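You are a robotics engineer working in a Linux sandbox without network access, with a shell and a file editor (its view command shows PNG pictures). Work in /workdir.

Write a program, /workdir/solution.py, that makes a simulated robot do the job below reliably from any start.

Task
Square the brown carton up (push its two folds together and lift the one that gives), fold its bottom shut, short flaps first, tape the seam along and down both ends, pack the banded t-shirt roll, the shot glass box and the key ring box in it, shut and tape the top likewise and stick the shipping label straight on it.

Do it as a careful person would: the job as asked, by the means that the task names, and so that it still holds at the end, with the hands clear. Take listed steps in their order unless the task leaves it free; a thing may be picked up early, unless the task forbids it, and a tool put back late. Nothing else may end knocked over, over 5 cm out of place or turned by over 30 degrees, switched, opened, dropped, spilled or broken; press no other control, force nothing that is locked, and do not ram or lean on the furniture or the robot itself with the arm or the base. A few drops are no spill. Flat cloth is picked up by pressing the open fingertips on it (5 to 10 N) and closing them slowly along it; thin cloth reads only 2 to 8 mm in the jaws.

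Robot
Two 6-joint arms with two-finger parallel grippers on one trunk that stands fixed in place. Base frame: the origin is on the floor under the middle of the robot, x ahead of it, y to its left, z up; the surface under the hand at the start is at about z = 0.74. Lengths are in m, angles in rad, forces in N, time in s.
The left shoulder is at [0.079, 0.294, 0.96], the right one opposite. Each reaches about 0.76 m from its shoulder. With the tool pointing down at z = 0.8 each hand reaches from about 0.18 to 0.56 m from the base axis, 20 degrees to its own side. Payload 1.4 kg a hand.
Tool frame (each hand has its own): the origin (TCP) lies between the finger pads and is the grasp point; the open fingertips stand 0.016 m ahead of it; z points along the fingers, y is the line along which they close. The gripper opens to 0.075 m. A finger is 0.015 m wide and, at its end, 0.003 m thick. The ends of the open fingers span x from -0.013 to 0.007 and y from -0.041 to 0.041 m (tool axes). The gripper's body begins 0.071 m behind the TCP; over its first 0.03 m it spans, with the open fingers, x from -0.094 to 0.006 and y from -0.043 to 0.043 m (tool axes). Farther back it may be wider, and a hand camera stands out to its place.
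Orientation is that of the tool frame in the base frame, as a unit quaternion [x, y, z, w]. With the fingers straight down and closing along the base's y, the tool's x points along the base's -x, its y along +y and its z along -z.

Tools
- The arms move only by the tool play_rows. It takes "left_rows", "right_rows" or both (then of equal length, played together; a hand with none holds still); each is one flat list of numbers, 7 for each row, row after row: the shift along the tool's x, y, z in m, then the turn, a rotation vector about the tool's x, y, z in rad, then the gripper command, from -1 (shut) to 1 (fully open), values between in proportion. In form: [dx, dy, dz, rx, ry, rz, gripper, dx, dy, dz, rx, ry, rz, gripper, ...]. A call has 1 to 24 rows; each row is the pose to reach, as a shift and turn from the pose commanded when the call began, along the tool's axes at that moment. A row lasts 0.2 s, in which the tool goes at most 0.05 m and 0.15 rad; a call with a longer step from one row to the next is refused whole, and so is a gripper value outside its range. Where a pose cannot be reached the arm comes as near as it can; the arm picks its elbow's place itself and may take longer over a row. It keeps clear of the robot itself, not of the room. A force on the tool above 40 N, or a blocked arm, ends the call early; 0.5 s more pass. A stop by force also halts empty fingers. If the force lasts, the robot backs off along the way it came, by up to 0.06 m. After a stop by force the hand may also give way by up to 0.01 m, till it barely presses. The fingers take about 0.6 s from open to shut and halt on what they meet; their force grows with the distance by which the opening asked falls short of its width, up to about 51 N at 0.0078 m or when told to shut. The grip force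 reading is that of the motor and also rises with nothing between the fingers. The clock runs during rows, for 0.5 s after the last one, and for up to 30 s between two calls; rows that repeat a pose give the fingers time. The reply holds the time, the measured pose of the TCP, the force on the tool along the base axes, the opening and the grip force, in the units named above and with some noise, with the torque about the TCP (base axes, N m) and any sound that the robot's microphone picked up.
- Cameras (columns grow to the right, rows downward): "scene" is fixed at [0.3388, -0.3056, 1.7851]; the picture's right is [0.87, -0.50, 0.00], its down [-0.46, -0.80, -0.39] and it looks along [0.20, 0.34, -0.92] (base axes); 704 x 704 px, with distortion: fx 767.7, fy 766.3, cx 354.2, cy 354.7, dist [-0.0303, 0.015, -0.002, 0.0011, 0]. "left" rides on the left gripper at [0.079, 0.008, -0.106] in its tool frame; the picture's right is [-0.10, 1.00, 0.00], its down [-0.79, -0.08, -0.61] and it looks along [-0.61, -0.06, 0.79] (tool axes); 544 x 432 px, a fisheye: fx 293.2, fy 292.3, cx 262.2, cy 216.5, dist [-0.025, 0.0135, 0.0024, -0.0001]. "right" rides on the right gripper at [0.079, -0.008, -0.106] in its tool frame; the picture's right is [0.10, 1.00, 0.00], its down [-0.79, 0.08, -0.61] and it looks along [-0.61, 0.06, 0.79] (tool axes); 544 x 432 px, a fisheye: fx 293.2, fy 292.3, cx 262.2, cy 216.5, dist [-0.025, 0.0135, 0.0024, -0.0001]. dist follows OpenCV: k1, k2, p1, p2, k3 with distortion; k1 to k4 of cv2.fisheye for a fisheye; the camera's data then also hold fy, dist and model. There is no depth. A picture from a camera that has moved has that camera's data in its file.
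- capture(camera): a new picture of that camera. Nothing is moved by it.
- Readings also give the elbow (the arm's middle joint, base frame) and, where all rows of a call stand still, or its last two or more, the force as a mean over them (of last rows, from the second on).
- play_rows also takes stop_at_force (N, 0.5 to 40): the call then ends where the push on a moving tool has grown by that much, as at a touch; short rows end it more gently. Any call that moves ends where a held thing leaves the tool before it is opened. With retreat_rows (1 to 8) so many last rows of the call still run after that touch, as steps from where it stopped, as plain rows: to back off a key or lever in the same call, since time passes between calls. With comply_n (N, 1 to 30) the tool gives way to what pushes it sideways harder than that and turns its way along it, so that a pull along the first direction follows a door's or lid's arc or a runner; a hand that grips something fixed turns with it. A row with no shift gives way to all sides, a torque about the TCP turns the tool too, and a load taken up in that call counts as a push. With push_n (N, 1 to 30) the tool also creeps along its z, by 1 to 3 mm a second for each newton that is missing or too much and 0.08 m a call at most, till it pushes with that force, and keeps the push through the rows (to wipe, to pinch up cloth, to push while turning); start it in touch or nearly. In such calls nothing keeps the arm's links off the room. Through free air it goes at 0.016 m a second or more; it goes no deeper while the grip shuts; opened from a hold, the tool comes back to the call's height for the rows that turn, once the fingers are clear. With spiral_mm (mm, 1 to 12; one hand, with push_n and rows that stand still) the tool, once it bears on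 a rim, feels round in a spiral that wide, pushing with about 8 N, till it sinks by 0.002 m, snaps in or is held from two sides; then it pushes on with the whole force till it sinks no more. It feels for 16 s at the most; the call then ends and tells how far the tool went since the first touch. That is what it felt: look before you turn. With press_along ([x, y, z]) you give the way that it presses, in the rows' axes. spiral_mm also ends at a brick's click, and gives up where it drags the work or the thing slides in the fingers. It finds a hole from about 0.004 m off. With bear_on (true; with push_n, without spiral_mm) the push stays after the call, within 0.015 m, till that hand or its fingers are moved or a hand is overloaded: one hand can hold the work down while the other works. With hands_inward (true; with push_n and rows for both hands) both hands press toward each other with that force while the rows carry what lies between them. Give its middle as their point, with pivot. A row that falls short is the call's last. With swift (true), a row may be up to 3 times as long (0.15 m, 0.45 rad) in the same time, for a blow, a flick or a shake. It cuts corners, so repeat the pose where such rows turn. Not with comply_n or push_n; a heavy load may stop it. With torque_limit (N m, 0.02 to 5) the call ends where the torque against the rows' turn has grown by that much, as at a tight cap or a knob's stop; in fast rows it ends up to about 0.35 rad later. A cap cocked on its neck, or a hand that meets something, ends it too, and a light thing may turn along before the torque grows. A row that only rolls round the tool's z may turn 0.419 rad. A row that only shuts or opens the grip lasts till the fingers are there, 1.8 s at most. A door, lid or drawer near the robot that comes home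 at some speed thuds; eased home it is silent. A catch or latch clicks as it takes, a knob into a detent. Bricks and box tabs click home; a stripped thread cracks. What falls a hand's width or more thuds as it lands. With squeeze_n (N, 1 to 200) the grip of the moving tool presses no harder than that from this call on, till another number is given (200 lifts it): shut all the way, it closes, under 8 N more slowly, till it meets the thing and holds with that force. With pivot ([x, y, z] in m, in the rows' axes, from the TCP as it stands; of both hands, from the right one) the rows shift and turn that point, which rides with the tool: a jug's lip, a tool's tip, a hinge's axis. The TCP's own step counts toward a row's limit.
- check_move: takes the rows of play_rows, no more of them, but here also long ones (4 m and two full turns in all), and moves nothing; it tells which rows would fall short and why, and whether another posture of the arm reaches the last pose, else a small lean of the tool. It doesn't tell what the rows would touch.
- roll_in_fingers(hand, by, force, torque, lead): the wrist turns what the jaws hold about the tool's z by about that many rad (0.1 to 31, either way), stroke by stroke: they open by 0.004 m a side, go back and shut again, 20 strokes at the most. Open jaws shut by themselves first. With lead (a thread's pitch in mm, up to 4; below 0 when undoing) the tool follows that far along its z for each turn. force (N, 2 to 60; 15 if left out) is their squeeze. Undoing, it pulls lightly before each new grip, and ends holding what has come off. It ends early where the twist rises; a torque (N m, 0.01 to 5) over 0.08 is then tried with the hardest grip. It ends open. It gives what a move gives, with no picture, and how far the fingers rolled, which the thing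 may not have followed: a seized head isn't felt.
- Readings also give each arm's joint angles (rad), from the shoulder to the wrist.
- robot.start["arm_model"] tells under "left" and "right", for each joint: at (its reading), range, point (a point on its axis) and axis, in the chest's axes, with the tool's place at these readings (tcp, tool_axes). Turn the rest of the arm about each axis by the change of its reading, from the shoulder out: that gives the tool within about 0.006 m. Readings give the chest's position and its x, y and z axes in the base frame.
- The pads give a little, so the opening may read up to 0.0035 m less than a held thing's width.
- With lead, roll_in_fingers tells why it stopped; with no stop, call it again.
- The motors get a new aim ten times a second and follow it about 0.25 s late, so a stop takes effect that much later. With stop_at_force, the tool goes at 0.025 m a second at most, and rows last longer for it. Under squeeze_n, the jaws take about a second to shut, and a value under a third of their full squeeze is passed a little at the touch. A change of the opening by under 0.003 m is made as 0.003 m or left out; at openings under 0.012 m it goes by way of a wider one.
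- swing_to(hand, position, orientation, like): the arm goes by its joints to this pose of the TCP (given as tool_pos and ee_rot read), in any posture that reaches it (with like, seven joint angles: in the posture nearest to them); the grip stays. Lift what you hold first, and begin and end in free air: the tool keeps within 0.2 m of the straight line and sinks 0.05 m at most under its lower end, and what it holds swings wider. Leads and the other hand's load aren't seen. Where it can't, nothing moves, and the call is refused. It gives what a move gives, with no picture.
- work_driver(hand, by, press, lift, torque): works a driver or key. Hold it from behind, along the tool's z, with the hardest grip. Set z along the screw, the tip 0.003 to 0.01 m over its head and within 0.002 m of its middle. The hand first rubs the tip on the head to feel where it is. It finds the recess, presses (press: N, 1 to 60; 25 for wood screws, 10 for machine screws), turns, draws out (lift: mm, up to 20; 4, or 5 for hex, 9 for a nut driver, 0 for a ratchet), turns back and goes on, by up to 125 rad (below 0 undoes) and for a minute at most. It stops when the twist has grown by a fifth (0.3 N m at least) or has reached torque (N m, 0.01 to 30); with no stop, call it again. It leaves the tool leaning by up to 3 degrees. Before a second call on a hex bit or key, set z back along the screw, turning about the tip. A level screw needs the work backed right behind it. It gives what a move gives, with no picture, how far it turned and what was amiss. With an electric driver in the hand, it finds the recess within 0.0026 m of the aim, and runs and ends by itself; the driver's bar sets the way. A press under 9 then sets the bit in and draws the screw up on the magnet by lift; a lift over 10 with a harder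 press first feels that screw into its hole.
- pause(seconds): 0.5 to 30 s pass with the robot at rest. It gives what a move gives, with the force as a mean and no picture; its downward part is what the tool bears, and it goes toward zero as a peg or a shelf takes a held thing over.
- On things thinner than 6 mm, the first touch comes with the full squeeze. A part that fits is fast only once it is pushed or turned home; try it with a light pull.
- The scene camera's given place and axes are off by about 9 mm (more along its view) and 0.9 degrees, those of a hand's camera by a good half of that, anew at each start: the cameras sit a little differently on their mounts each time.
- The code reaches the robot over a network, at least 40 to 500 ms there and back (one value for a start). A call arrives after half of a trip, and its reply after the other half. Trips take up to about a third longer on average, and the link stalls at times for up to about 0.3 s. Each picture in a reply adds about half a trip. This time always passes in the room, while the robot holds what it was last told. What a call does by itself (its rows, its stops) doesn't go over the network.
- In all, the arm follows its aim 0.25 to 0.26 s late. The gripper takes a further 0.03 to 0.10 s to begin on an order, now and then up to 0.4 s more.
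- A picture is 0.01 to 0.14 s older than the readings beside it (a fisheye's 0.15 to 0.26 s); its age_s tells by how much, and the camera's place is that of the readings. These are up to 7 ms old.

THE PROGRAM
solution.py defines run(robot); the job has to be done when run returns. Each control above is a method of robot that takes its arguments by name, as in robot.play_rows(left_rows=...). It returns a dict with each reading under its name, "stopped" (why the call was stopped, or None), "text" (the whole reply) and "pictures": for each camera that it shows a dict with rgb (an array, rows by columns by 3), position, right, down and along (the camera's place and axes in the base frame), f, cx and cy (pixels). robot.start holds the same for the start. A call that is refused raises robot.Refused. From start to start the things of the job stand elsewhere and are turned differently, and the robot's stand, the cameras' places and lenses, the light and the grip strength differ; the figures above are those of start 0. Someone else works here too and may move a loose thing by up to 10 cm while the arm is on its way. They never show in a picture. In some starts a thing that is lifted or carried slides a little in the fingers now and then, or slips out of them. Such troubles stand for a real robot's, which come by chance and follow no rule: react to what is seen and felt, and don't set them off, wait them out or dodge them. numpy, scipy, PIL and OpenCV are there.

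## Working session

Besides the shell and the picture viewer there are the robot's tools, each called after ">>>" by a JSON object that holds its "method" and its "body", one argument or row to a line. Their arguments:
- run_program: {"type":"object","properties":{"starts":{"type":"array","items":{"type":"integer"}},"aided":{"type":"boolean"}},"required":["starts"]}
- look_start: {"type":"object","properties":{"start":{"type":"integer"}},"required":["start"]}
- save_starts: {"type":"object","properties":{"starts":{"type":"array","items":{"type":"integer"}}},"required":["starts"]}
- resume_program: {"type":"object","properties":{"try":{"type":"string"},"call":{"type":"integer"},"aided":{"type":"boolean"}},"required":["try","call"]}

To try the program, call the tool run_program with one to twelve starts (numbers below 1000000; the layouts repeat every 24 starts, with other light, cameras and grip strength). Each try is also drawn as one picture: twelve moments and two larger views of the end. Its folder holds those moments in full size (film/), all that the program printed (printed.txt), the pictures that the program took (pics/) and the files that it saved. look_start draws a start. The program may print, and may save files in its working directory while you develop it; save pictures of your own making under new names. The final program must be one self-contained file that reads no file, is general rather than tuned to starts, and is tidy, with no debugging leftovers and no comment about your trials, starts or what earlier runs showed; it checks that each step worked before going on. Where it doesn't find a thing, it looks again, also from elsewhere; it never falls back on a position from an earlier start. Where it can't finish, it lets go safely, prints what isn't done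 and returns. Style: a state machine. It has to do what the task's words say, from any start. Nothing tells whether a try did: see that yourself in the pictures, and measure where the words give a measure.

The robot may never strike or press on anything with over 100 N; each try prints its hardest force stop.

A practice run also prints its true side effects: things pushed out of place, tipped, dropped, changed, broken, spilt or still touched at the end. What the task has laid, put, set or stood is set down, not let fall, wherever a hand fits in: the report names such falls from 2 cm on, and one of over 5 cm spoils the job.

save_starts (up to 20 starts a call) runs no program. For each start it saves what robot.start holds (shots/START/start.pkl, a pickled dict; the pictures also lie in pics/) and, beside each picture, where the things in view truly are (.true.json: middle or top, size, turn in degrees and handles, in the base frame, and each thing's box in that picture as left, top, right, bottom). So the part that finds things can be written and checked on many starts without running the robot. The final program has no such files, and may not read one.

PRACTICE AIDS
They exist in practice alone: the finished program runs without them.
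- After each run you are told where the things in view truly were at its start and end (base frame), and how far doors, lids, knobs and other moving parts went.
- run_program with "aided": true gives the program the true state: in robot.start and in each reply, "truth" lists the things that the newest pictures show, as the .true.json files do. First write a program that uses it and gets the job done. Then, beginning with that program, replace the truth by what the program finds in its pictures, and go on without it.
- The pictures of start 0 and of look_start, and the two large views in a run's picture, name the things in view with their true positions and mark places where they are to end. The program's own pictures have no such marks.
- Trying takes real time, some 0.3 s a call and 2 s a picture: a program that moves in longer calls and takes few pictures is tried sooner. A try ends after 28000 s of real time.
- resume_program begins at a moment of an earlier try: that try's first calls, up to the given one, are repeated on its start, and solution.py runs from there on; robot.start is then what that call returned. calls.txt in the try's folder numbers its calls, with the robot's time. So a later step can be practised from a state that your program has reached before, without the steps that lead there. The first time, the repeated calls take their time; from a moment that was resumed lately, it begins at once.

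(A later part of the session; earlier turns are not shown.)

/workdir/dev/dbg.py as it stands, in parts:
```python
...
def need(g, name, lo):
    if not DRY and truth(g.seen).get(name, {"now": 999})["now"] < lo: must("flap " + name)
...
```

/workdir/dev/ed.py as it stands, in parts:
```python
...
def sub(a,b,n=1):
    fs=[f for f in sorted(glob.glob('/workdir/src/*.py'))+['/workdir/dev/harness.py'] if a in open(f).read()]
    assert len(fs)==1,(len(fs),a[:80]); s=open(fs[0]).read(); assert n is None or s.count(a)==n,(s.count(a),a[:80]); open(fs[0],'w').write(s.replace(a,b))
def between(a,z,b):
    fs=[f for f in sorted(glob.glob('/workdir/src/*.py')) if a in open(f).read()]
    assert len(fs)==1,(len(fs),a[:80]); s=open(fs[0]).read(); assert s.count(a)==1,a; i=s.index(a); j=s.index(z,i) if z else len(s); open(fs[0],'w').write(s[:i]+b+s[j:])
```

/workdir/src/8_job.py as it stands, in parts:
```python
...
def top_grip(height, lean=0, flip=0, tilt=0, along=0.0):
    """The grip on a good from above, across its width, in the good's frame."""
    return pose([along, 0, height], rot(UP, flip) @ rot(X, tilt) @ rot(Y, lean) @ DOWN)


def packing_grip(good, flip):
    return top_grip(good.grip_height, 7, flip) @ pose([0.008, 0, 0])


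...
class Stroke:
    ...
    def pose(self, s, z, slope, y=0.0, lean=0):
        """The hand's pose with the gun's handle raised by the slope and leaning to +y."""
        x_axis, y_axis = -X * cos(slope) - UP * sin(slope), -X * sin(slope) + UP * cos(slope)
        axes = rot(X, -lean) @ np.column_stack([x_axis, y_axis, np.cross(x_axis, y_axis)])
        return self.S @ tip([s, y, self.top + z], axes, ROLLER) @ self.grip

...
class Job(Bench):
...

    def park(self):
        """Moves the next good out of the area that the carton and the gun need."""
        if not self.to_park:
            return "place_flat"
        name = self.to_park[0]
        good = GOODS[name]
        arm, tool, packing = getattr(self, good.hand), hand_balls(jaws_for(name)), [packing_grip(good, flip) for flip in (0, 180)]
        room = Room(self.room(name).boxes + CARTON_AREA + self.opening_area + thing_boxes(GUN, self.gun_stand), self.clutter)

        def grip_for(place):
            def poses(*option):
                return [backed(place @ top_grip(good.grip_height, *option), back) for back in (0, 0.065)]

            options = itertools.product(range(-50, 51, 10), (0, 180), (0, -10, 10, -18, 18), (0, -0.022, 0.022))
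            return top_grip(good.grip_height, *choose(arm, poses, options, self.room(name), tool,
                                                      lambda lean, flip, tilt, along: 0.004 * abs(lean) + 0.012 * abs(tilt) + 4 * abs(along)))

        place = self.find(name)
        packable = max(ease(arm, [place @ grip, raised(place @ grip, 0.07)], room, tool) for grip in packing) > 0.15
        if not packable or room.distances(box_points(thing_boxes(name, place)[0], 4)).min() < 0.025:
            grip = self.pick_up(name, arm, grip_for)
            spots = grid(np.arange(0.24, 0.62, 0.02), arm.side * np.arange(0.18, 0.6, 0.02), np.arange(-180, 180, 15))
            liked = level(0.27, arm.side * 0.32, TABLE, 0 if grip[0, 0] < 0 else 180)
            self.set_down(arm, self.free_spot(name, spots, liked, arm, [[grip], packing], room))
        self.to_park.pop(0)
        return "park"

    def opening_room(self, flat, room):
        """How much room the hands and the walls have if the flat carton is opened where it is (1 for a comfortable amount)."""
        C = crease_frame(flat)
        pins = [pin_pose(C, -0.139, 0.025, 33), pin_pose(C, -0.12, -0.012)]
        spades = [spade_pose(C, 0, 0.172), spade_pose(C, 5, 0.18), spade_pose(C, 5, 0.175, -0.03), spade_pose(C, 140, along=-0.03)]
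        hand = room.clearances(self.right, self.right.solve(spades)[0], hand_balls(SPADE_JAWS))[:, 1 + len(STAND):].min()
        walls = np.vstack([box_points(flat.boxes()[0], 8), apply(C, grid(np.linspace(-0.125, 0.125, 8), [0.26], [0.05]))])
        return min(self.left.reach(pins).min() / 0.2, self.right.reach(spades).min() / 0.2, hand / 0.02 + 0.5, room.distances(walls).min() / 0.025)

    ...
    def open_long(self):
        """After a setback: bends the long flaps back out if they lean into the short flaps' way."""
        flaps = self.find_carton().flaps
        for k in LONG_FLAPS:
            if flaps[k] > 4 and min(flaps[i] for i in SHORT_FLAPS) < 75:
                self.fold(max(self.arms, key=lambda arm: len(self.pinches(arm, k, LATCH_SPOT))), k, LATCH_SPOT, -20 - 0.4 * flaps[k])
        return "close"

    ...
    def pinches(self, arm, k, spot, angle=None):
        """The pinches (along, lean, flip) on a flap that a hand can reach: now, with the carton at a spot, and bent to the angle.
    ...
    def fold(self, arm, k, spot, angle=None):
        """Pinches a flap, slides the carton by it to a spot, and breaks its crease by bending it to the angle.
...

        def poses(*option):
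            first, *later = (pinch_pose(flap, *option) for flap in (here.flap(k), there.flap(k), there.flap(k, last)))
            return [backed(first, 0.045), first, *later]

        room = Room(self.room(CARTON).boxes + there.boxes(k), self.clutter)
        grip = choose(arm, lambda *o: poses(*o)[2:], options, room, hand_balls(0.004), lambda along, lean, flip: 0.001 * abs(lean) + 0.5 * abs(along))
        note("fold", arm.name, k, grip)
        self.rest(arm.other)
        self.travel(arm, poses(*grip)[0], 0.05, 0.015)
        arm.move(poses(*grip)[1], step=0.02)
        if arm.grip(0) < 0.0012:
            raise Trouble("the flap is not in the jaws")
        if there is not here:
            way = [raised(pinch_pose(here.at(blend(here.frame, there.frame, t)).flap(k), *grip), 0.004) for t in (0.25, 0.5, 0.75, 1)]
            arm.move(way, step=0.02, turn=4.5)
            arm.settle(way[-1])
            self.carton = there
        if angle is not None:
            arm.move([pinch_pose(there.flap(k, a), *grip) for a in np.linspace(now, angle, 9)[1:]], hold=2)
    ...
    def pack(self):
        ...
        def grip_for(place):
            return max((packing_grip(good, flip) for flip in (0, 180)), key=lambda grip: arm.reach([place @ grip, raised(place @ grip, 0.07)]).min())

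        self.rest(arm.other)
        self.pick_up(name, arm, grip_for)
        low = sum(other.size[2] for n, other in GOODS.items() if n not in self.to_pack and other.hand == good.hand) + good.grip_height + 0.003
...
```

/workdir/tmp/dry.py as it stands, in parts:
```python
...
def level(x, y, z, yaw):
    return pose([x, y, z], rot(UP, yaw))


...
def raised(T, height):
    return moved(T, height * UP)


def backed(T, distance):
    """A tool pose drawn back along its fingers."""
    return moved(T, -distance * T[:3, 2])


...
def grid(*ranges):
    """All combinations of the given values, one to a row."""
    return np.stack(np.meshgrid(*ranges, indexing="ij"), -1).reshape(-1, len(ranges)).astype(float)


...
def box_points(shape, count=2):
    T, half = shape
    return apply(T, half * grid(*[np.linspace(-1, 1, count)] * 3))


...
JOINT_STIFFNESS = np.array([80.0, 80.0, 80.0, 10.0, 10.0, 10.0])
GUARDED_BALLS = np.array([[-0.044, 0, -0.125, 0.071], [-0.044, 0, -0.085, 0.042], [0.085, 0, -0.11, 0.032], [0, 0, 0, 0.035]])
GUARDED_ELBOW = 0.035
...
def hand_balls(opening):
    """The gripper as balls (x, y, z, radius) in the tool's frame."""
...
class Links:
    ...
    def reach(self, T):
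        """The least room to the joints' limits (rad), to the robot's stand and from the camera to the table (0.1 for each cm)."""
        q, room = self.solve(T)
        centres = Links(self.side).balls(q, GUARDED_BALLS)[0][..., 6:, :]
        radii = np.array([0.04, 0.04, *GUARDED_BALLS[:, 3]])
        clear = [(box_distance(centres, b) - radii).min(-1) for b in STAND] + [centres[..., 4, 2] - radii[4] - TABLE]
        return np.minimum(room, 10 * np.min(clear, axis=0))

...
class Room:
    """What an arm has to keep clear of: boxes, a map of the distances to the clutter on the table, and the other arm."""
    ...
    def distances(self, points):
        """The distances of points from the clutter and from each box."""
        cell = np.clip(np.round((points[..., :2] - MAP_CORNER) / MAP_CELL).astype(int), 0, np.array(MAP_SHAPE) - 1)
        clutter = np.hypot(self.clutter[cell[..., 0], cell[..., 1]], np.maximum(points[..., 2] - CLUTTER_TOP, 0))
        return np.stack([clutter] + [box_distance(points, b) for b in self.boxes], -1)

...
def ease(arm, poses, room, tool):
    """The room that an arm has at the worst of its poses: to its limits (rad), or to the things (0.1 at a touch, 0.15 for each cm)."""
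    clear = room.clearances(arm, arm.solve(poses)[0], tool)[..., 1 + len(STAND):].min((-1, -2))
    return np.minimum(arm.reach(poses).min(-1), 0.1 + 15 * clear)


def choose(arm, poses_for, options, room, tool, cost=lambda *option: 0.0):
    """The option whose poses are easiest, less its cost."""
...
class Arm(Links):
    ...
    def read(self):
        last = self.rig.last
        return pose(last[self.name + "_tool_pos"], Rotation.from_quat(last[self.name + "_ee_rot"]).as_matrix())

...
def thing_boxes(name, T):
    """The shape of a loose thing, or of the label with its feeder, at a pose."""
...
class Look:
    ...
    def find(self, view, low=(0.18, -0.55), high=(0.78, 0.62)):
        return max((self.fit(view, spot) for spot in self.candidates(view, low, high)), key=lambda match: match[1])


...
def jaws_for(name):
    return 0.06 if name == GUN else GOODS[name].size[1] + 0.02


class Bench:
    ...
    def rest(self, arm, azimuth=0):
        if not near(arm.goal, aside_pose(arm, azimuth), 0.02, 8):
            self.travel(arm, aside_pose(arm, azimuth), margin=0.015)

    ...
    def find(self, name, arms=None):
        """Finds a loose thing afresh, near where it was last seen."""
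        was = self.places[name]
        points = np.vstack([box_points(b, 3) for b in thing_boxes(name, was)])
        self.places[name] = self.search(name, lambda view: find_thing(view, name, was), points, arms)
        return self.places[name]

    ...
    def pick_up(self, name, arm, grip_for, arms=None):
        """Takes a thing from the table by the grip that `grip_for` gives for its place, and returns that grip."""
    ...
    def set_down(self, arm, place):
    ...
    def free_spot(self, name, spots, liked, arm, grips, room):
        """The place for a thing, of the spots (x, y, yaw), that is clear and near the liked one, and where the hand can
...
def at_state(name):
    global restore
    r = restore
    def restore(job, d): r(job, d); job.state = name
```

```bash
cd /workdir && cat dev/ed.py && cat > tmp/e.py <<'EOF'
exec(open('/workdir/dev/ed.py').read())
sub('''GUARDED_BALLS = np.array([[-0.044, 0, -0.125, 0.071], [-0.044, 0, -0.085, 0.042], [0.085, 0, -0.11, 0.032], [0, 0, 0, 0.035]])''',
'''GUARDED_BALLS = np.array([[-0.044, 0, -0.125, 0.071], [-0.044, 0, -0.085, 0.042], [0.085, 0, -0.11, 0.032], [0, 0.018, 0, 0.036],
                          [0, -0.018, 0, 0.036], [-0.02, 0.037, -0.055, 0.03], [-0.02, -0.037, -0.055, 0.03]])''')
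sub('''def packing_grip(good, flip):
    return top_grip(good.grip_height, 7, flip) @ pose([0.008, 0, 0])
''','''def packing_grips(good):
    return np.array([top_grip(good.grip_height, 7, flip) @ pose([0.008, 0, 0]) for flip in (0, 180)])
''')
between('''    def park(self):''','''    def opening_room(''','''    def packing_ease(self, name, room):
        """The room that a hand has for taking a good, where it now lies, the way that packing needs."""
        poses = [[T, raised(T, 0.07)] for T in self.find(name) @ packing_grips(GOODS[name])]
        return ease(getattr(self, GOODS[name].hand), poses, room, hand_balls(jaws_for(name))).max()

    def put_aside(self, name, room):
        """Moves a good, by whatever grip reaches it, to a free spot from where it can be packed."""
        good = GOODS[name]
        arm = getattr(self, good.hand)

        def grip_for(place):
            def poses(*option):
                return [backed(place @ top_grip(good.grip_height, *option), back) for back in (0, 0.065)]

            options = itertools.product(range(-50, 51, 10), (0, 180), (0, -10, 10, -18, 18, -26, 26), (0, -0.022, 0.022))
            return top_grip(good.grip_height, *choose(arm, poses, options, self.room(name), hand_balls(jaws_for(name)),
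                                                      lambda lean, flip, tilt, along: 0.004 * abs(lean) + 0.012 * abs(tilt) + 4 * abs(along)))

        grip = self.pick_up(name, arm, grip_for)
        spots = grid(np.arange(0.24, 0.62, 0.02), arm.side * np.arange(0.18, 0.6, 0.02), np.arange(-180, 180, 15))
        liked = level(0.27, arm.side * 0.32, TABLE, 0 if grip[0, 0] < 0 else 180)
        self.set_down(arm, self.free_spot(name, spots, liked, arm, [[grip], packing_grips(good)], room))

    def park(self):
        """Moves the next good out of the area that the carton and the gun need."""
        if not self.to_park:
            return "place_flat"
        name = self.to_park[0]
        room = Room(self.room(name).boxes + CARTON_AREA + self.opening_area + thing_boxes(GUN, self.gun_stand), self.clutter)
        if self.packing_ease(name, room) < 0.15 or room.distances(box_points(thing_boxes(name, self.places[name])[0], 4)).min() < 0.025:
            self.put_aside(name, room)
        self.to_park.pop(0)
        return "park"

''')
sub('''        self.find(name)
        inside = level(''','''        self.rest(arm.other)
        if self.packing_ease(name, self.room(name)) < 0.04:
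            self.put_aside(name, self.room(name))
        inside = level(''')
sub('''            return max((packing_grip(good, flip) for flip in (0, 180)), key=lambda grip: arm.reach([place @ grip, raised(place @ grip, 0.07)]).min())

        self.rest(arm.other)
''','''            return max(packing_grips(good), key=lambda grip: arm.reach([place @ grip, raised(place @ grip, 0.07)]).min())

''')
sub('''                self.fold(max(self.arms, key=lambda arm: len(self.pinches(arm, k, LATCH_SPOT))), k, LATCH_SPOT, -20 - 0.4 * flaps[k])
''','''                angle = -20 - 0.4 * flaps[k]
                self.fold(max(self.arms, key=lambda arm: len(self.pinches(arm, k, LATCH_SPOT, angle))), k, LATCH_SPOT, angle)
''')
EOF
python3 tmp/e.py; grep -n "packing_grip" src/*.py dev/* x/* 2>/dev/null | head; cat dev/dryall; cat dev/dryrun | head -80
```

```text
import glob
def sub(a,b,n=1):
    fs=[f for f in sorted(glob.glob('/workdir/src/*.py'))+['/workdir/dev/harness.py'] if a in open(f).read()]
    assert len(fs)==1,(len(fs),a[:80]); s=open(fs[0]).read(); assert n is None or s.count(a)==n,(s.count(a),a[:80]); open(fs[0],'w').write(s.replace(a,b))
def between(a,z,b):
    fs=[f for f in sorted(glob.glob('/workdir/src/*.py')) if a in open(f).read()]
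    assert len(fs)==1,(len(fs),a[:80]); s=open(fs[0]).read(); assert s.count(a)==1,a; i=s.index(a); j=s.index(z,i) if z else len(s); open(fs[0],'w').write(s[:i]+b+s[j:])
src/8_job.py:22:def packing_grips(good):
src/8_job.py:282:        poses = [[T, raised(T, 0.07)] for T in self.find(name) @ packing_grips(GOODS[name])]
src/8_job.py:301:        self.set_down(arm, self.free_spot(name, spots, liked, arm, [[grip], packing_grips(good)], room))
src/8_job.py:769:            return max(packing_grips(good), key=lambda grip: arm.reach([place @ grip, raised(place @ grip, 0.07)]).min())
#!/bin/bash
cd /workdir; A=("$@"); H=$(( (${#A[@]}+1)/2 ))
timeout 570 dev/dryrun $X ${A[@]:0:$H} > tmp/o1.txt & sleep 1; timeout 570 dev/dryrun $X ${A[@]:$H} > tmp/o2.txt; wait
cat tmp/o1.txt tmp/o2.txt | grep -v "cpu \|== END None" | cut -c1-150 | awk '{k=$1 $2 $3 $4; if($1=="start"){delete seen} if(!(k in seen))print; seen[k]=1}'
#!/usr/bin/env python3
# dryrun start... : runs the dev build against a robot that goes where it is told
import sys,json,pickle,glob,time
src="".join(open(f).read() for f in sorted(glob.glob('/workdir/src/*.py')))+open('/workdir/dev/harness.py').read()
open('/workdir/tmp/dry.py','w').write(src)
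exec(compile(src,'/workdir/tmp/dry.py','exec')); DRY=True; MAX_TROUBLES=0
for a in sys.argv[1:]:
    if '=' in a: exec(a)
QUIET=globals().get('QUIET',True)
def note(*a):
    if not QUIET or str(a[0]).startswith(('!!','**','== END','Trace',*globals().get('SHOW',()))): print('   ',*a)
HANDS=('left','right')
class Fake:
    Refused=KeyError
    def __init__(s,n):
        s.start=pickle.load(open(f'/workdir/shots/{n}/start.pkl','rb')); s.state=dict(s.start); s.truth=[]; s.t=0
        for c in ('left','right','scene'): s.truth+=json.load(open(f'/workdir/shots/{n}/pics/000_{c}.true.json'))['things']
        s.T={h:pose(s.start[h+'_tool_pos'],Rotation.from_quat(s.start[h+'_ee_rot']).as_matrix()) for h in HANDS}
    def play_rows(s,**kw):
        for h in HANDS:
            if h+'_rows' in kw:
                r=np.reshape(kw[h+'_rows'],(-1,7)); s.T[h]=T=s.T[h]@pose(r[-1,:3],Rotation.from_rotvec(r[-1,3:6]).as_matrix())
                gap=(r[-1,6]+1)*0.0375
                if gap==0:
                    f=sys._getframe()
                    while f and f.f_code.co_name!='pick_up': f=f.f_back
                    gap=f.f_locals['width'] if f else s.state[h+'_finger_gap'] if getattr(JOB,h).held else 0.0025
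                s.state={**s.state,h+'_tool_pos':T[:3,3],h+'_ee_rot':Rotation.from_matrix(T[:3,:3]).as_quat(),h+'_finger_gap':gap}
        s.t+=0.2*len(r)+0.7
        return {**s.state,'text':'heard: rip rip','stopped':None,'time':s.t}
    def capture(s,camera): return {**s.state,'pictures':s.start['pictures'],'truth':s.truth,'time':s.t}
def dry_check(rig,paths):
    n=len(next(iter(paths.values()))); P={h:np.array(paths.get(h,[h.goal]*n)) for h in rig.arms}
    B={h:h.balls(h.solve(P[h])[0],h.tool) for h in rig.arms}; L,R=B.values()
    D=(np.linalg.norm(L[0][:,:,None]-R[0][:,None],axis=-1)-L[1][:,None]-R[1]); d=D.min()
    if d<-0.004: note('!!ARMS',JOB.state,where(),round(d,3),[int(i) for i in np.unravel_index(D.argmin(),D.shape)])
    if JOB.carton is None: return
    for h in paths:
        for name,T in JOB.places.items():
            c=min((box_distance(B[h][0],b)-B[h][1]).min() for b in thing_boxes(name,T))
            g=sys._getframe(); mine=set()
            while g:
                if g.f_code.co_name in('pick_up','set_down'): mine.add(g.f_locals['name'])
                g=g.f_back
            if c<0.0 and name not in mine and not (JOB.state=='pack' and abs(T[2,3]-TABLE-2*BOARD)<1e-6) and not (h.held and h.held.name==name) and not (name==LABEL and JOB.state=='label'): note('!!HIT',JOB.state,where(),h.name,name,round(c,3))
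        c=(Room([],JOB.clutter).distances(B[h][0])[...,0]-B[h][1]).min()
        if c<-0.002: note('!!CLUTTER',JOB.state,where(),h.name,round(c,3))
_p2=Rig.play
def _ideal(self,paths,pushes=None,**o):
    _p2(self,paths,pushes,**o)
    for a in paths:
        G=a.goal; f=sys._getframe()
        while f and f.f_code.co_name not in('up_near_end','down_far_end'): f=f.f_back
        if f and a.held:
            k=f.f_locals['self']; L=f.f_locals
            if f.f_code.co_name=='down_far_end':
                if L.get('s',0)>0.118: G=raised(G,-0.006)
            else:
                if a.push@k.along>3.9 and 'wall' not in L: G=moved(G,-0.011*k.along)
                if a.push[2]<-3.9 and 'beside_wall' not in L: G=raised(G,0.0065)
        if JOB.state=='prise' and a.name=='right' and G[2,3]>0.79: G=raised(G,-0.01)
        T=Links(a.side).forward(a.solve(G)[0])[0]
        self.robot._r.state=self.last={**self.last,a.name+'_tool_pos':T[:3,3],a.name+'_ee_rot':Rotation.from_matrix(T[:3,:3]).as_quat()}
Rig.play=_ideal
def _cal(self):
    for arm in self.arms: self.swing_out(arm)
    for arm in self.arms:
        for T in Links(arm.side).forward(CALIBRATION_POSTURES)[0]: self.travel(arm,T,0.0,0.015)
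        self.swing_out(arm)
    dice=np.random.default_rng(SEED); self.eyes.calibration=Calibration(np.concatenate([np.zeros(6),*[np.r_[np.zeros(6),ERR*np.clip(dice.normal(size=9),-1.6,1.6)] for _ in 'lr']]))
    for arm in self.arms: arm.adopt(self.eyes.calibration.links[arm.side])
    return 'survey'
Job.calibrate=_cal; ERR=globals().get('ERR',1.0); USE_TRUTH={"flat","carton","thing","gun","label"}
def find_carton(view,guess,*a): return guess
_ft=find_thing
def find_thing(view,name,was=None,*a):
    if sys._getframe(1).f_code.co_name=='in_carton': return None
    if was is not None: return None if name==LABEL and JOB.right.opening<0.01 and JOB.state=='label' and sys._getframe(1).f_code.co_name=='label' else was
    T=MAPS[SEED][1][name] if SEED in MAPS else _ft(view,name)
    if T is None: T=_real['find_thing'](view,name)
```

```bash
cd /workdir && cat > tmp/e.py <<'EOF'
exec(open('/workdir/dev/ed.py').read())
sub('''        self.rest(arm.other)
        if self.packing_ease(name, self.room(name)) < 0.04:''','''        if self.packing_ease(name, self.room(name)) < 0.04:''')
sub('''raised(place @ grip, 0.07)]).min())

        self.pick_up(name, arm, grip_for)''','''raised(place @ grip, 0.07)]).min())

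        self.rest(arm.other)
        self.pick_up(name, arm, grip_for)''')
EOF
python3 tmp/e.py; dev/dryall 0 1 2 3 4 5 6 7 8 9 10 11; ls runs/119_start310/ | grep ck_
```

```text
start 0 [0. 0.]
    !!CLUTTER park 1720:pick_up<put_aside right -0.007
    !!CLUTTER park 1720:grip<pick_up<put_aside right -0.007
start 1 [0.   0.05]
    !!HIT park 1720:pick_up<put_aside right label -0.006
    !!HIT park 1720:grip<pick_up<put_aside right label -0.002
start 2 [-0.05 -0.05]
start 3 [ 0.  -0.1]
    !!CLUTTER pack 2181:pick_up right -0.004
    !!CLUTTER pack 2181:grip<pick_up right -0.004
start 4 [0. 0.]
start 5 [-0.05  0.05]
    !!CLUTTER park 1720:pick_up<put_aside right -0.013
    !!CLUTTER park 1720:grip<pick_up<put_aside right -0.013
start 6 [-0.05  0.05]
start 7 [-0.05 -0.1 ]
    !!HIT square_up 1840:travel<travel right label -0.008
    !!HIT square_up 1844: right label -0.008
    !!HIT square_up 1845: right label -0.012
start 8 [-0.05  0.  ]
    !!HIT park 1720:pick_up<put_aside right label -0.001
start 9 [-0.05 -0.05]
start 10 [ 0.  -0.1]
start 11 [-0.05 -0.05]
ck_0000_calibrate.pkl
ck_0056_survey.pkl
ck_0065_park.pkl
ck_0066_park.pkl
ck_0078_park.pkl
ck_0090_park.pkl
ck_0090_place_flat.pkl
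ck_0103_prise.pkl
ck_0117_square_up.pkl
ck_0126_stand_up.pkl
ck_0138_fetch_gun.pkl
ck_0152_close.pkl
ck_0154_fold_short.pkl
ck_0185_latch.pkl
ck_0203_shut_long.pkl
ck_0235_tape.pkl
ck_0278_turn_over.pkl
ck_0292_pack.pkl
ck_0307_pack.pkl
ck_0309_pack.pkl
ck_0324_pack.pkl
ck_0326_pack.pkl
ck_0341_pack.pkl
ck_0343_close.pkl
ck_0343_pack.pkl
ck_0345_fold_short.pkl
ck_0376_latch.pkl
ck_0394_shut_long.pkl
```

```bash
cd /workdir && cat > x/edge_roll.py <<'EOF'

def misplace(self):
    name = "t-shirt roll"; good = GOODS[name]; arm = self.left
    self.find(name)
    goal = level(0.218, 0.225, TABLE, 89)
    def grip_for(place):
        options = [top_grip(good.grip_height, 0, flip, tilt) for flip in (0, 180) for tilt in (-20, 20)]
        return max(options, key=lambda g: arm.reach([place @ g, goal @ g, backed(goal @ g, 0.065), raised(goal @ g, 0.05)]).min())
    self.pick_up(name, arm, grip_for)
    self.set_down(arm, goal)
    self.rest(arm, 55)
    return "pack"
Job.misplace = misplace
at_state("misplace")
STOP_AT = ("close", 3)
CHECKS = False
EOF
dev/build 119:310:292 x/edge_roll.py
```

```text
resume 119_start310 call 292 ck_0292_pack.pkl
```

>>> {"method": "resume_program", "body": {
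  "try": "119_start310",
  "call": 292
}}

```text
start 310: the program ran to its end; ended at 791 s after 73 calls; force stops 0; side effects: none; picture: runs/126_start310/film.png
truly, at the start (base frame, m): banded t-shirt roll middle [0.267, 0.275, 0.76], turned 89.0 degrees; brown carton inside top [0.472, 0.141, 0.818], turned -113.0 degrees; shot glass box middle [0.496, -0.223, 0.762], turned -95.0 degrees; key ring box middle [0.357, -0.139, 0.753], turned -72.0 degrees; shipping label middle [0.595, -0.177, 0.815], turned -110.0 degrees; brown carton left bottom flap middle [0.446, 0.184, 0.748], turned to 0.0 degrees (shut 90.0, open 0.0); brown carton front bottom flap middle [0.431, 0.158, 0.742], turned to 0.0 degrees (shut 90.0, open 0.0); silicone wrap middle [0.422, -0.398, 0.772], turned -90.0 degrees; brown carton back bottom flap middle [0.373, 0.02, 0.751], turned to 0.0 degrees (shut 90.0, open 0.0); silicone wrap middle [0.422, -0.315, 0.772], turned -90.0 degrees; brown carton left wall middle [0.525, 0.151, 0.748], turned to 2.0 degrees (shut 90.0, open 0.0); brown carton right bottom flap middle [0.365, -0.009, 0.744], turned to -0.0 degrees (shut 90.0, open 0.0); silicone wrap middle [0.505, -0.398, 0.772], turned -90.0 degrees; oven rack middle [0.482, -0.54, 0.799], turned -90.0 degrees; brown carton back wall middle [0.455, -0.015, 0.751], turned to 178.0 degrees (shut 90.0, open 0.0); white shot glass middle [0.417, -0.676, 0.78], turned -90.0 degrees
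truly, at the end (base frame, m): brown carton middle [0.342, 0.103, 0.792], turned 9.0 degrees; banded t-shirt roll middle [0.36, -0.018, 0.767], turned -173.0 degrees; brown carton inside top [0.354, 0.027, 0.748], turned 9.0 degrees; shot glass box middle [0.348, 0.057, 0.77], turned 9.0 degrees; key ring box middle [0.344, 0.052, 0.805], turned 9.0 degrees; shipping label middle [0.595, -0.177, 0.815], turned -110.0 degrees; brown carton front top flap middle [0.342, 0.103, 0.881], turned to 0.3 degrees (shut 90.0, open 0.0); silicone wrap middle [0.422, -0.315, 0.772], turned -90.0 degrees; silicone wrap middle [0.422, -0.398, 0.772], turned -90.0 degrees; brown carton back top flap middle [0.367, -0.048, 0.881], turned to 0.7 degrees (shut 90.0, open 0.0); silicone wrap middle [0.505, -0.315, 0.772], turned -90.0 degrees; brown carton left top flap middle [0.249, 0.01, 0.877], turned to 0.0 degrees (shut 90.0, open 0.0); silicone wrap middle [0.505, -0.398, 0.772], turned -90.0 degrees; brown carton right top flap middle [0.46, 0.045, 0.877], turned to -0.1 degrees (shut 90.0, open 0.0); brown carton back wall middle [0.367, -0.048, 0.792], turned to 90.5 degrees (shut 90.0, open 0.0); folded printed t-shirt middle [0.338, 0.566, 0.792], turned -90.0 degrees
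truly, parts that move: brown carton left bottom flap turns from 90 (shut) to 0 (open) degrees: 0 at the start, -2.1 to 96.8 on the way, 89.8 at the end; brown carton front bottom flap turns from 90 (shut) to 0 (open) degrees: 0 at the start, -6.4 to 90.3 on the way, 90.1 at the end; brown carton back bottom flap turns from 90 (shut) to 0 (open) degrees: 0 at the start, -7 to 90.3 on the way, 90 at the end; brown carton left wall turns from 90 (shut) to 0 (open) degrees: 2 at the start, 2 to 135 on the way, 89.5 at the end; brown carton right bottom flap turns from 90 (shut) to 0 (open) degrees: -0 at the start, -0.6 to 93.4 on the way, 89.8 at the end; brown carton back wall turns from 90 (shut) to 0 (open) degrees: 178 at the start, 45 to 178 on the way, 90.5 at the end; brown carton right wall turns from 90 (shut) to 0 (open) degrees: 2 at the start, 2 to 135 on the way, 89.5 at the end; brown carton right top flap turns from 90 (shut) to 0 (open) degrees: -0 at the start, -0.1 to -0 on the way, -0.1 at the end
```

```bash
cd /workdir && cut -c1-170 runs/126_start310/log.txt | head -50; cat runs/126_start310/printed.txt
```

```text
== misplace #292 t=633
  #294 scene find_thing t-shirt roll [0.262 0.278 0.74 ] yaw 89.2 (0.3s)
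  #297 left still_there t-shirt roll 0.87 [ 2.5 -3.6  0.4]
== pack #306 t=661
  #307 scene find_carton c [0.349 0.027 0.793] yaw 9.1 up 1.00 shear -1 flaps [-2.  0.  3.  0.] (2.6s)
  #308 scene find_thing t-shirt roll [0.215 0.225 0.74 ] yaw 88.9 (0.3s)
  #310 left still_there t-shirt roll 0.78 [ 2.5 -2.8 -0.4]
spot t-shirt roll [   0.3     0.32 -180.  ] 0.04 0.43
  #321 left still_there t-shirt roll 0.92 [ 2.2  1.1 -0.7]
low [0.002 0.    0.008]
== pack #329 t=713
  #331 scene find_carton c [0.349 0.026 0.793] yaw 9.1 up 1.00 shear -1 flaps [-2.  1.  3.  1.] (2.5s)
  #331 scene find_thing t-shirt roll None (0.4s)
== pack #331 t=716
  #332 scene find_carton c [0.349 0.026 0.793] yaw 9.1 up 1.00 shear -1 flaps [-2.  0.  3.  1.] (2.4s)
  #335 right find_thing shot glass box [ 0.28  -0.321  0.74 ] yaw 0.0 (0.3s)
  #338 right still_there shot glass box 0.86 [-1.1  0.7  0.6]
low [0.002 0.001 0.003]
== pack #346 t=749
  #348 scene find_carton c [0.349 0.026 0.793] yaw 9.1 up 1.00 shear -1 flaps [-3.  0.  3.  1.] (2.5s)
  #348 scene find_thing shot glass box [0.344 0.06  0.74 ] yaw 9.4 (0.6s)
== pack #348 t=752
  #349 scene find_carton c [0.349 0.026 0.793] yaw 9.1 up 1.00 shear -1 flaps [-3.  0.  3.  1.] (2.7s)
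  #352 right find_thing key ring box [ 0.26  -0.422  0.74 ] yaw 44.7 (0.4s)
  #355 right still_there key ring box 0.93 [0.5 0.5 0. ]
low [-0.002 -0.002  0.004]
== pack #363 t=787
  #365 scene find_carton c [0.349 0.026 0.793] yaw 9.3 up 1.00 shear -1 flaps [-3. -0.  4.  1.] (2.6s)
  #365 scene find_thing key ring box [0.343 0.073 0.74 ] yaw 9.2 (0.7s)
== pack #365 t=790
== END close #365 t=790
```

```bash
cd /workdir; dev/final; cp solution.py tmp/release_126.py; dev/build CHECKS=False; du -sh runs; df -h /workdir | tail -1
```

```text
2252 lines; longest 159 ; never read: ['_', '__doc__']
8.5G	runs
/dev/vda        252G   11G   71G  13% /
```

>>> {"method": "run_program", "body": {
  "starts": [312,313,314,315,316,317,318,319,320,321,322,323]
}}

```text
start 312: the program ran to its end; ended at 883 s after 376 calls; force stops 0; side effects: none; picture: runs/127_start312/film.png
truly, at the start (base frame, m): banded t-shirt roll middle [0.368, 0.309, 0.76], turned 27.0 degrees; brown carton inside top [0.519, 0.143, 0.818], turned -118.0 degrees; shot glass box middle [0.532, -0.226, 0.762], turned -144.0 degrees; key ring box middle [0.299, -0.115, 0.753], turned 166.0 degrees; shipping label middle [0.698, -0.099, 0.815], turned -119.0 degrees; brown carton right bottom flap middle [0.4, 0.003, 0.744], turned to -0.0 degrees (shut 90.0, open 0.0); brown carton back bottom flap middle [0.41, 0.031, 0.751], turned to 0.0 degrees (shut 90.0, open 0.0); brown carton right wall middle [0.475, -0.037, 0.744], turned to 2.0 degrees (shut 90.0, open 0.0); brown carton front bottom flap middle [0.48, 0.164, 0.742], turned to 0.0 degrees (shut 90.0, open 0.0); brown carton left bottom flap middle [0.497, 0.189, 0.748], turned to 0.0 degrees (shut 90.0, open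 0.0); brown carton back wall middle [0.489, -0.01, 0.751], turned to 178.0 degrees (shut 90.0, open 0.0); brown carton back top flap middle [0.568, -0.051, 0.751], turned to 0.0 degrees (shut 90.0, open 0.0); silicone wrap middle [0.472, -0.315, 0.772], turned -90.0 degrees; brown carton left wall middle [0.573, 0.149, 0.748], turned to 2.0 degrees (shut 90.0, open 0.0); silicone wrap middle [0.555, -0.315, 0.772], turned -90.0 degrees; folded printed t-shirt middle [0.388, 0.566, 0.792], turned -90.0 degrees
truly, at the end (base frame, m): brown carton middle [0.351, 0.099, 0.792], turned 7.0 degrees; banded t-shirt roll middle [0.369, -0.02, 0.767], turned 4.0 degrees; brown carton inside top [0.36, 0.023, 0.748], turned 7.0 degrees; shot glass box middle [0.356, 0.052, 0.77], turned -173.0 degrees; key ring box middle [0.289, -0.429, 0.753], turned -135.0 degrees; shipping label middle [0.698, -0.099, 0.815], turned -119.0 degrees; silicone wrap middle [0.472, -0.398, 0.772], turned -90.0 degrees; silicone wrap middle [0.472, -0.315, 0.772], turned -90.0 degrees; silicone wrap middle [0.555, -0.398, 0.772], turned -90.0 degrees; brown carton front top flap middle [0.351, 0.098, 0.881], turned to 0.5 degrees (shut 90.0, open 0.0); silicone wrap middle [0.555, -0.315, 0.772], turned -90.0 degrees; oven rack middle [0.532, -0.54, 0.799], turned -90.0 degrees; white shot glass middle [0.467, -0.676, 0.78], turned -90.0 degrees; brown carton left top flap middle [0.254, 0.01, 0.877], turned to 0.0 degrees (shut 90.0, open 0.0); brown carton back wall middle [0.369, -0.054, 0.792], turned to 90.3 degrees (shut 90.0, open 0.0); brown carton back top flap middle [0.369, -0.053, 0.881], turned to 1.0 degrees (shut 90.0, open 0.0)
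truly, parts that move: brown carton right bottom flap turns from 90 (shut) to 0 (open) degrees: -0 at the start, -0.1 to 94.5 on the way, 89.8 at the end; brown carton back bottom flap turns from 90 (shut) to 0 (open) degrees: 0 at the start, -7 to 90.3 on the way, 90.1 at the end; brown carton right wall turns from 90 (shut) to 0 (open) degrees: 2 at the start, 2 to 135 on the way, 89.7 at the end; brown carton front bottom flap turns from 90 (shut) to 0 (open) degrees: 0 at the start, -6.6 to 90.3 on the way, 90.1 at the end; brown carton left bottom flap turns from 90 (shut) to 0 (open) degrees: 0 at the start, -1.8 to 97.5 on the way, 89.8 at the end; brown carton back wall turns from 90 (shut) to 0 (open) degrees: 178 at the start, 45 to 178 on the way, 90.3 at the end; brown carton back top flap turns from 90 (shut) to 0 (open) degrees: 0 at the start, -1.7 to 3.6 on the way, 1 at the end; brown carton left wall turns from 90 (shut) to 0 (open) degrees: 2 at the start, 2 to 135 on the way, 89.7 at the end
pack: the key ring box is not in the jaws
pack: the key ring box is not in the jaws
pack: the key ring box is not in the jaws
pack: the key ring box is not in the jaws
Not done: pack the goods; fold and tape the top; put the tape gun back; stick the label on

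start 313: the program ran to its end; ended at 1364 s after 587 calls; force stops 0; side effects: none; picture: runs/127_start313/film.png
truly, at the start (base frame, m): banded t-shirt roll middle [0.426, 0.372, 0.76], turned 81.0 degrees; brown carton inside top [0.511, 0.166, 0.818], turned -107.0 degrees; shot glass box middle [0.591, -0.168, 0.762], turned -99.0 degrees; key ring box middle [0.406, -0.133, 0.753], turned -25.0 degrees; shipping label middle [0.681, -0.152, 0.815], turned -90.0 degrees; brown carton front bottom flap middle [0.468, 0.179, 0.742], turned to 0.0 degrees (shut 90.0, open 0.0); brown carton left bottom flap middle [0.481, 0.207, 0.748], turned to 0.0 degrees (shut 90.0, open 0.0); brown carton back bottom flap middle [0.424, 0.036, 0.751], turned to 0.0 degrees (shut 90.0, open 0.0); silicone wrap middle [0.472, -0.348, 0.772], turned -90.0 degrees; brown carton right bottom flap middle [0.419, 0.006, 0.744], turned to -0.0 degrees (shut 90.0, open 0.0); brown carton left wall middle [0.562, 0.182, 0.748], turned to 2.0 degrees (shut 90.0, open 0.0); silicone wrap middle [0.472, -0.265, 0.772], turned -90.0 degrees; brown carton back wall middle [0.509, 0.01, 0.751], turned to 178.0 degrees (shut 90.0, open 0.0); white shot glass middle [0.467, -0.626, 0.78], turned -90.0 degrees; oven rack middle [0.532, -0.49, 0.799], turned -90.0 degrees; brown carton right wall middle [0.5, -0.019, 0.744], turned to 2.0 degrees (shut 90.0, open 0.0)
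truly, at the end (base frame, m): brown carton middle [0.388, 0.075, 0.792], turned 28.0 degrees; shipping label middle [0.417, 0.029, 0.845], turned -62.0 degrees; silicone wrap middle [0.472, -0.348, 0.772], turned -90.0 degrees; silicone wrap middle [0.472, -0.265, 0.772], turned -90.0 degrees; folded printed t-shirt middle [0.388, 0.616, 0.792], turned -90.0 degrees; folded printed t-shirt middle [0.394, 0.61, 0.771], turned -89.0 degrees; silicone wrap middle [0.555, -0.348, 0.772], turned -90.0 degrees; folded printed t-shirt middle [0.397, 0.615, 0.75], turned -91.0 degrees; oven rack middle [0.532, -0.49, 0.799], turned -90.0 degrees; white shot glass middle [0.467, -0.626, 0.78], turned -90.0 degrees; silicone wrap middle [0.555, -0.265, 0.772], turned -90.0 degrees; brown carton front top flap middle [0.405, 0.041, 0.843], turned to 90.2 degrees (shut 90.0, open 0.0); brown carton left top flap middle [0.363, -0.025, 0.839], turned to 89.9 degrees (shut 90.0, open 0.0); brown carton left wall middle [0.329, -0.043, 0.792], turned to 89.7 degrees (shut 90.0, open 0.0); brown carton back top flap middle [0.442, -0.027, 0.843], turned to 90.0 degrees (shut 90.0, open 0.0); brown carton back wall middle [0.46, -0.061, 0.792], turned to 90.3 degrees (shut 90.0, open 0.0)
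truly, parts that move: brown carton front bottom flap turns from 90 (shut) to 0 (open) degrees: 0 at the start, -7 to 90.3 on the way, 90 at the end; brown carton left bottom flap turns from 90 (shut) to 0 (open) degrees: 0 at the start, -0.8 to 94.7 on the way, 89.7 at the end; brown carton back bottom flap turns from 90 (shut) to 0 (open) degrees: 0 at the start, -5.9 to 90.3 on the way, 89.9 at the end; brown carton right bottom flap turns from 90 (shut) to 0 (open) degrees: -0 at the start, -0.8 to 94.2 on the way, 89.7 at the end; brown carton left wall turns from 90 (shut) to 0 (open) degrees: 2 at the start, 2 to 135 on the way, 89.7 at the end; brown carton back wall turns from 90 (shut) to 0 (open) degrees: 178 at the start, 45 to 178 on the way, 90.3 at the end; brown carton right wall turns from 90 (shut) to 0 (open) degrees: 2 at the start, 2 to 135 on the way, 89.7 at the end; brown carton right top flap turns from 90 (shut) to 0 (open) degrees: -0 at the start, -1.7 to 92.6 on the way, 89.9 at the end
park: stopped in row 12 (left hand): the held thing left the tool; the commanded pose is now the measured one
park: the shot glass box is not in the jaws
park: stopped in row 3 (right hand): the held thing left the tool; the commanded pose is now the measured one

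start 314: the program ran to its end; ended at 1275 s after 543 calls; force stops 0; side effects: none; picture: runs/127_start314/film.png
truly, at the start (base frame, m): banded t-shirt roll middle [0.31, 0.284, 0.76], turned -67.0 degrees; brown carton inside top [0.416, 0.046, 0.818], turned -74.0 degrees; shot glass box middle [0.509, -0.247, 0.762], turned 134.0 degrees; key ring box middle [0.267, -0.152, 0.753], turned 75.0 degrees; shipping label middle [0.649, -0.244, 0.815], turned -104.0 degrees; brown carton back bottom flap middle [0.416, -0.11, 0.751], turned to 0.0 degrees (shut 90.0, open 0.0); silicone wrap middle [0.422, -0.365, 0.772], turned -90.0 degrees; brown carton left bottom flap middle [0.369, 0.064, 0.748], turned to 0.0 degrees (shut 90.0, open 0.0); brown carton back wall middle [0.501, -0.085, 0.751], turned to 178.0 degrees (shut 90.0, open 0.0); brown carton front bottom flap middle [0.374, 0.034, 0.742], turned to 0.0 degrees (shut 90.0, open 0.0); silicone wrap middle [0.505, -0.365, 0.772], turned -90.0 degrees; brown carton left wall middle [0.45, 0.088, 0.748], turned to 2.0 degrees (shut 90.0, open 0.0); silicone wrap middle [0.422, -0.448, 0.772], turned -90.0 degrees; brown carton back top flap middle [0.587, -0.06, 0.751], turned to 0.0 degrees (shut 90.0, open 0.0); silicone wrap middle [0.505, -0.448, 0.772], turned -90.0 degrees; brown carton left top flap middle [0.532, 0.112, 0.748], turned to 0.0 degrees (shut 90.0, open 0.0)
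truly, at the end (base frame, m): brown carton middle [0.386, 0.078, 0.792], turned 28.0 degrees; shipping label middle [0.414, 0.028, 0.845], turned -62.0 degrees; folded printed t-shirt middle [0.338, 0.516, 0.792], turned -90.0 degrees; folded printed t-shirt middle [0.344, 0.51, 0.771], turned -89.0 degrees; silicone wrap middle [0.422, -0.365, 0.772], turned -90.0 degrees; folded printed t-shirt middle [0.347, 0.514, 0.75], turned -91.0 degrees; silicone wrap middle [0.422, -0.448, 0.772], turned -90.0 degrees; silicone wrap middle [0.505, -0.365, 0.772], turned -90.0 degrees; silicone wrap middle [0.505, -0.448, 0.772], turned -90.0 degrees; oven rack middle [0.482, -0.59, 0.799], turned -90.0 degrees; brown carton front top flap middle [0.404, 0.044, 0.843], turned to 90.2 degrees (shut 90.0, open 0.0); brown carton left wall middle [0.329, -0.041, 0.792], turned to 89.7 degrees (shut 90.0, open 0.0); brown carton left top flap middle [0.362, -0.022, 0.839], turned to 89.9 degrees (shut 90.0, open 0.0); brown carton right top flap middle [0.483, 0.042, 0.839], turned to 89.9 degrees (shut 90.0, open 0.0); white shot glass middle [0.417, -0.726, 0.78], turned -90.0 degrees; brown carton back top flap middle [0.441, -0.024, 0.843], turned to 90.1 degrees (shut 90.0, open 0.0)
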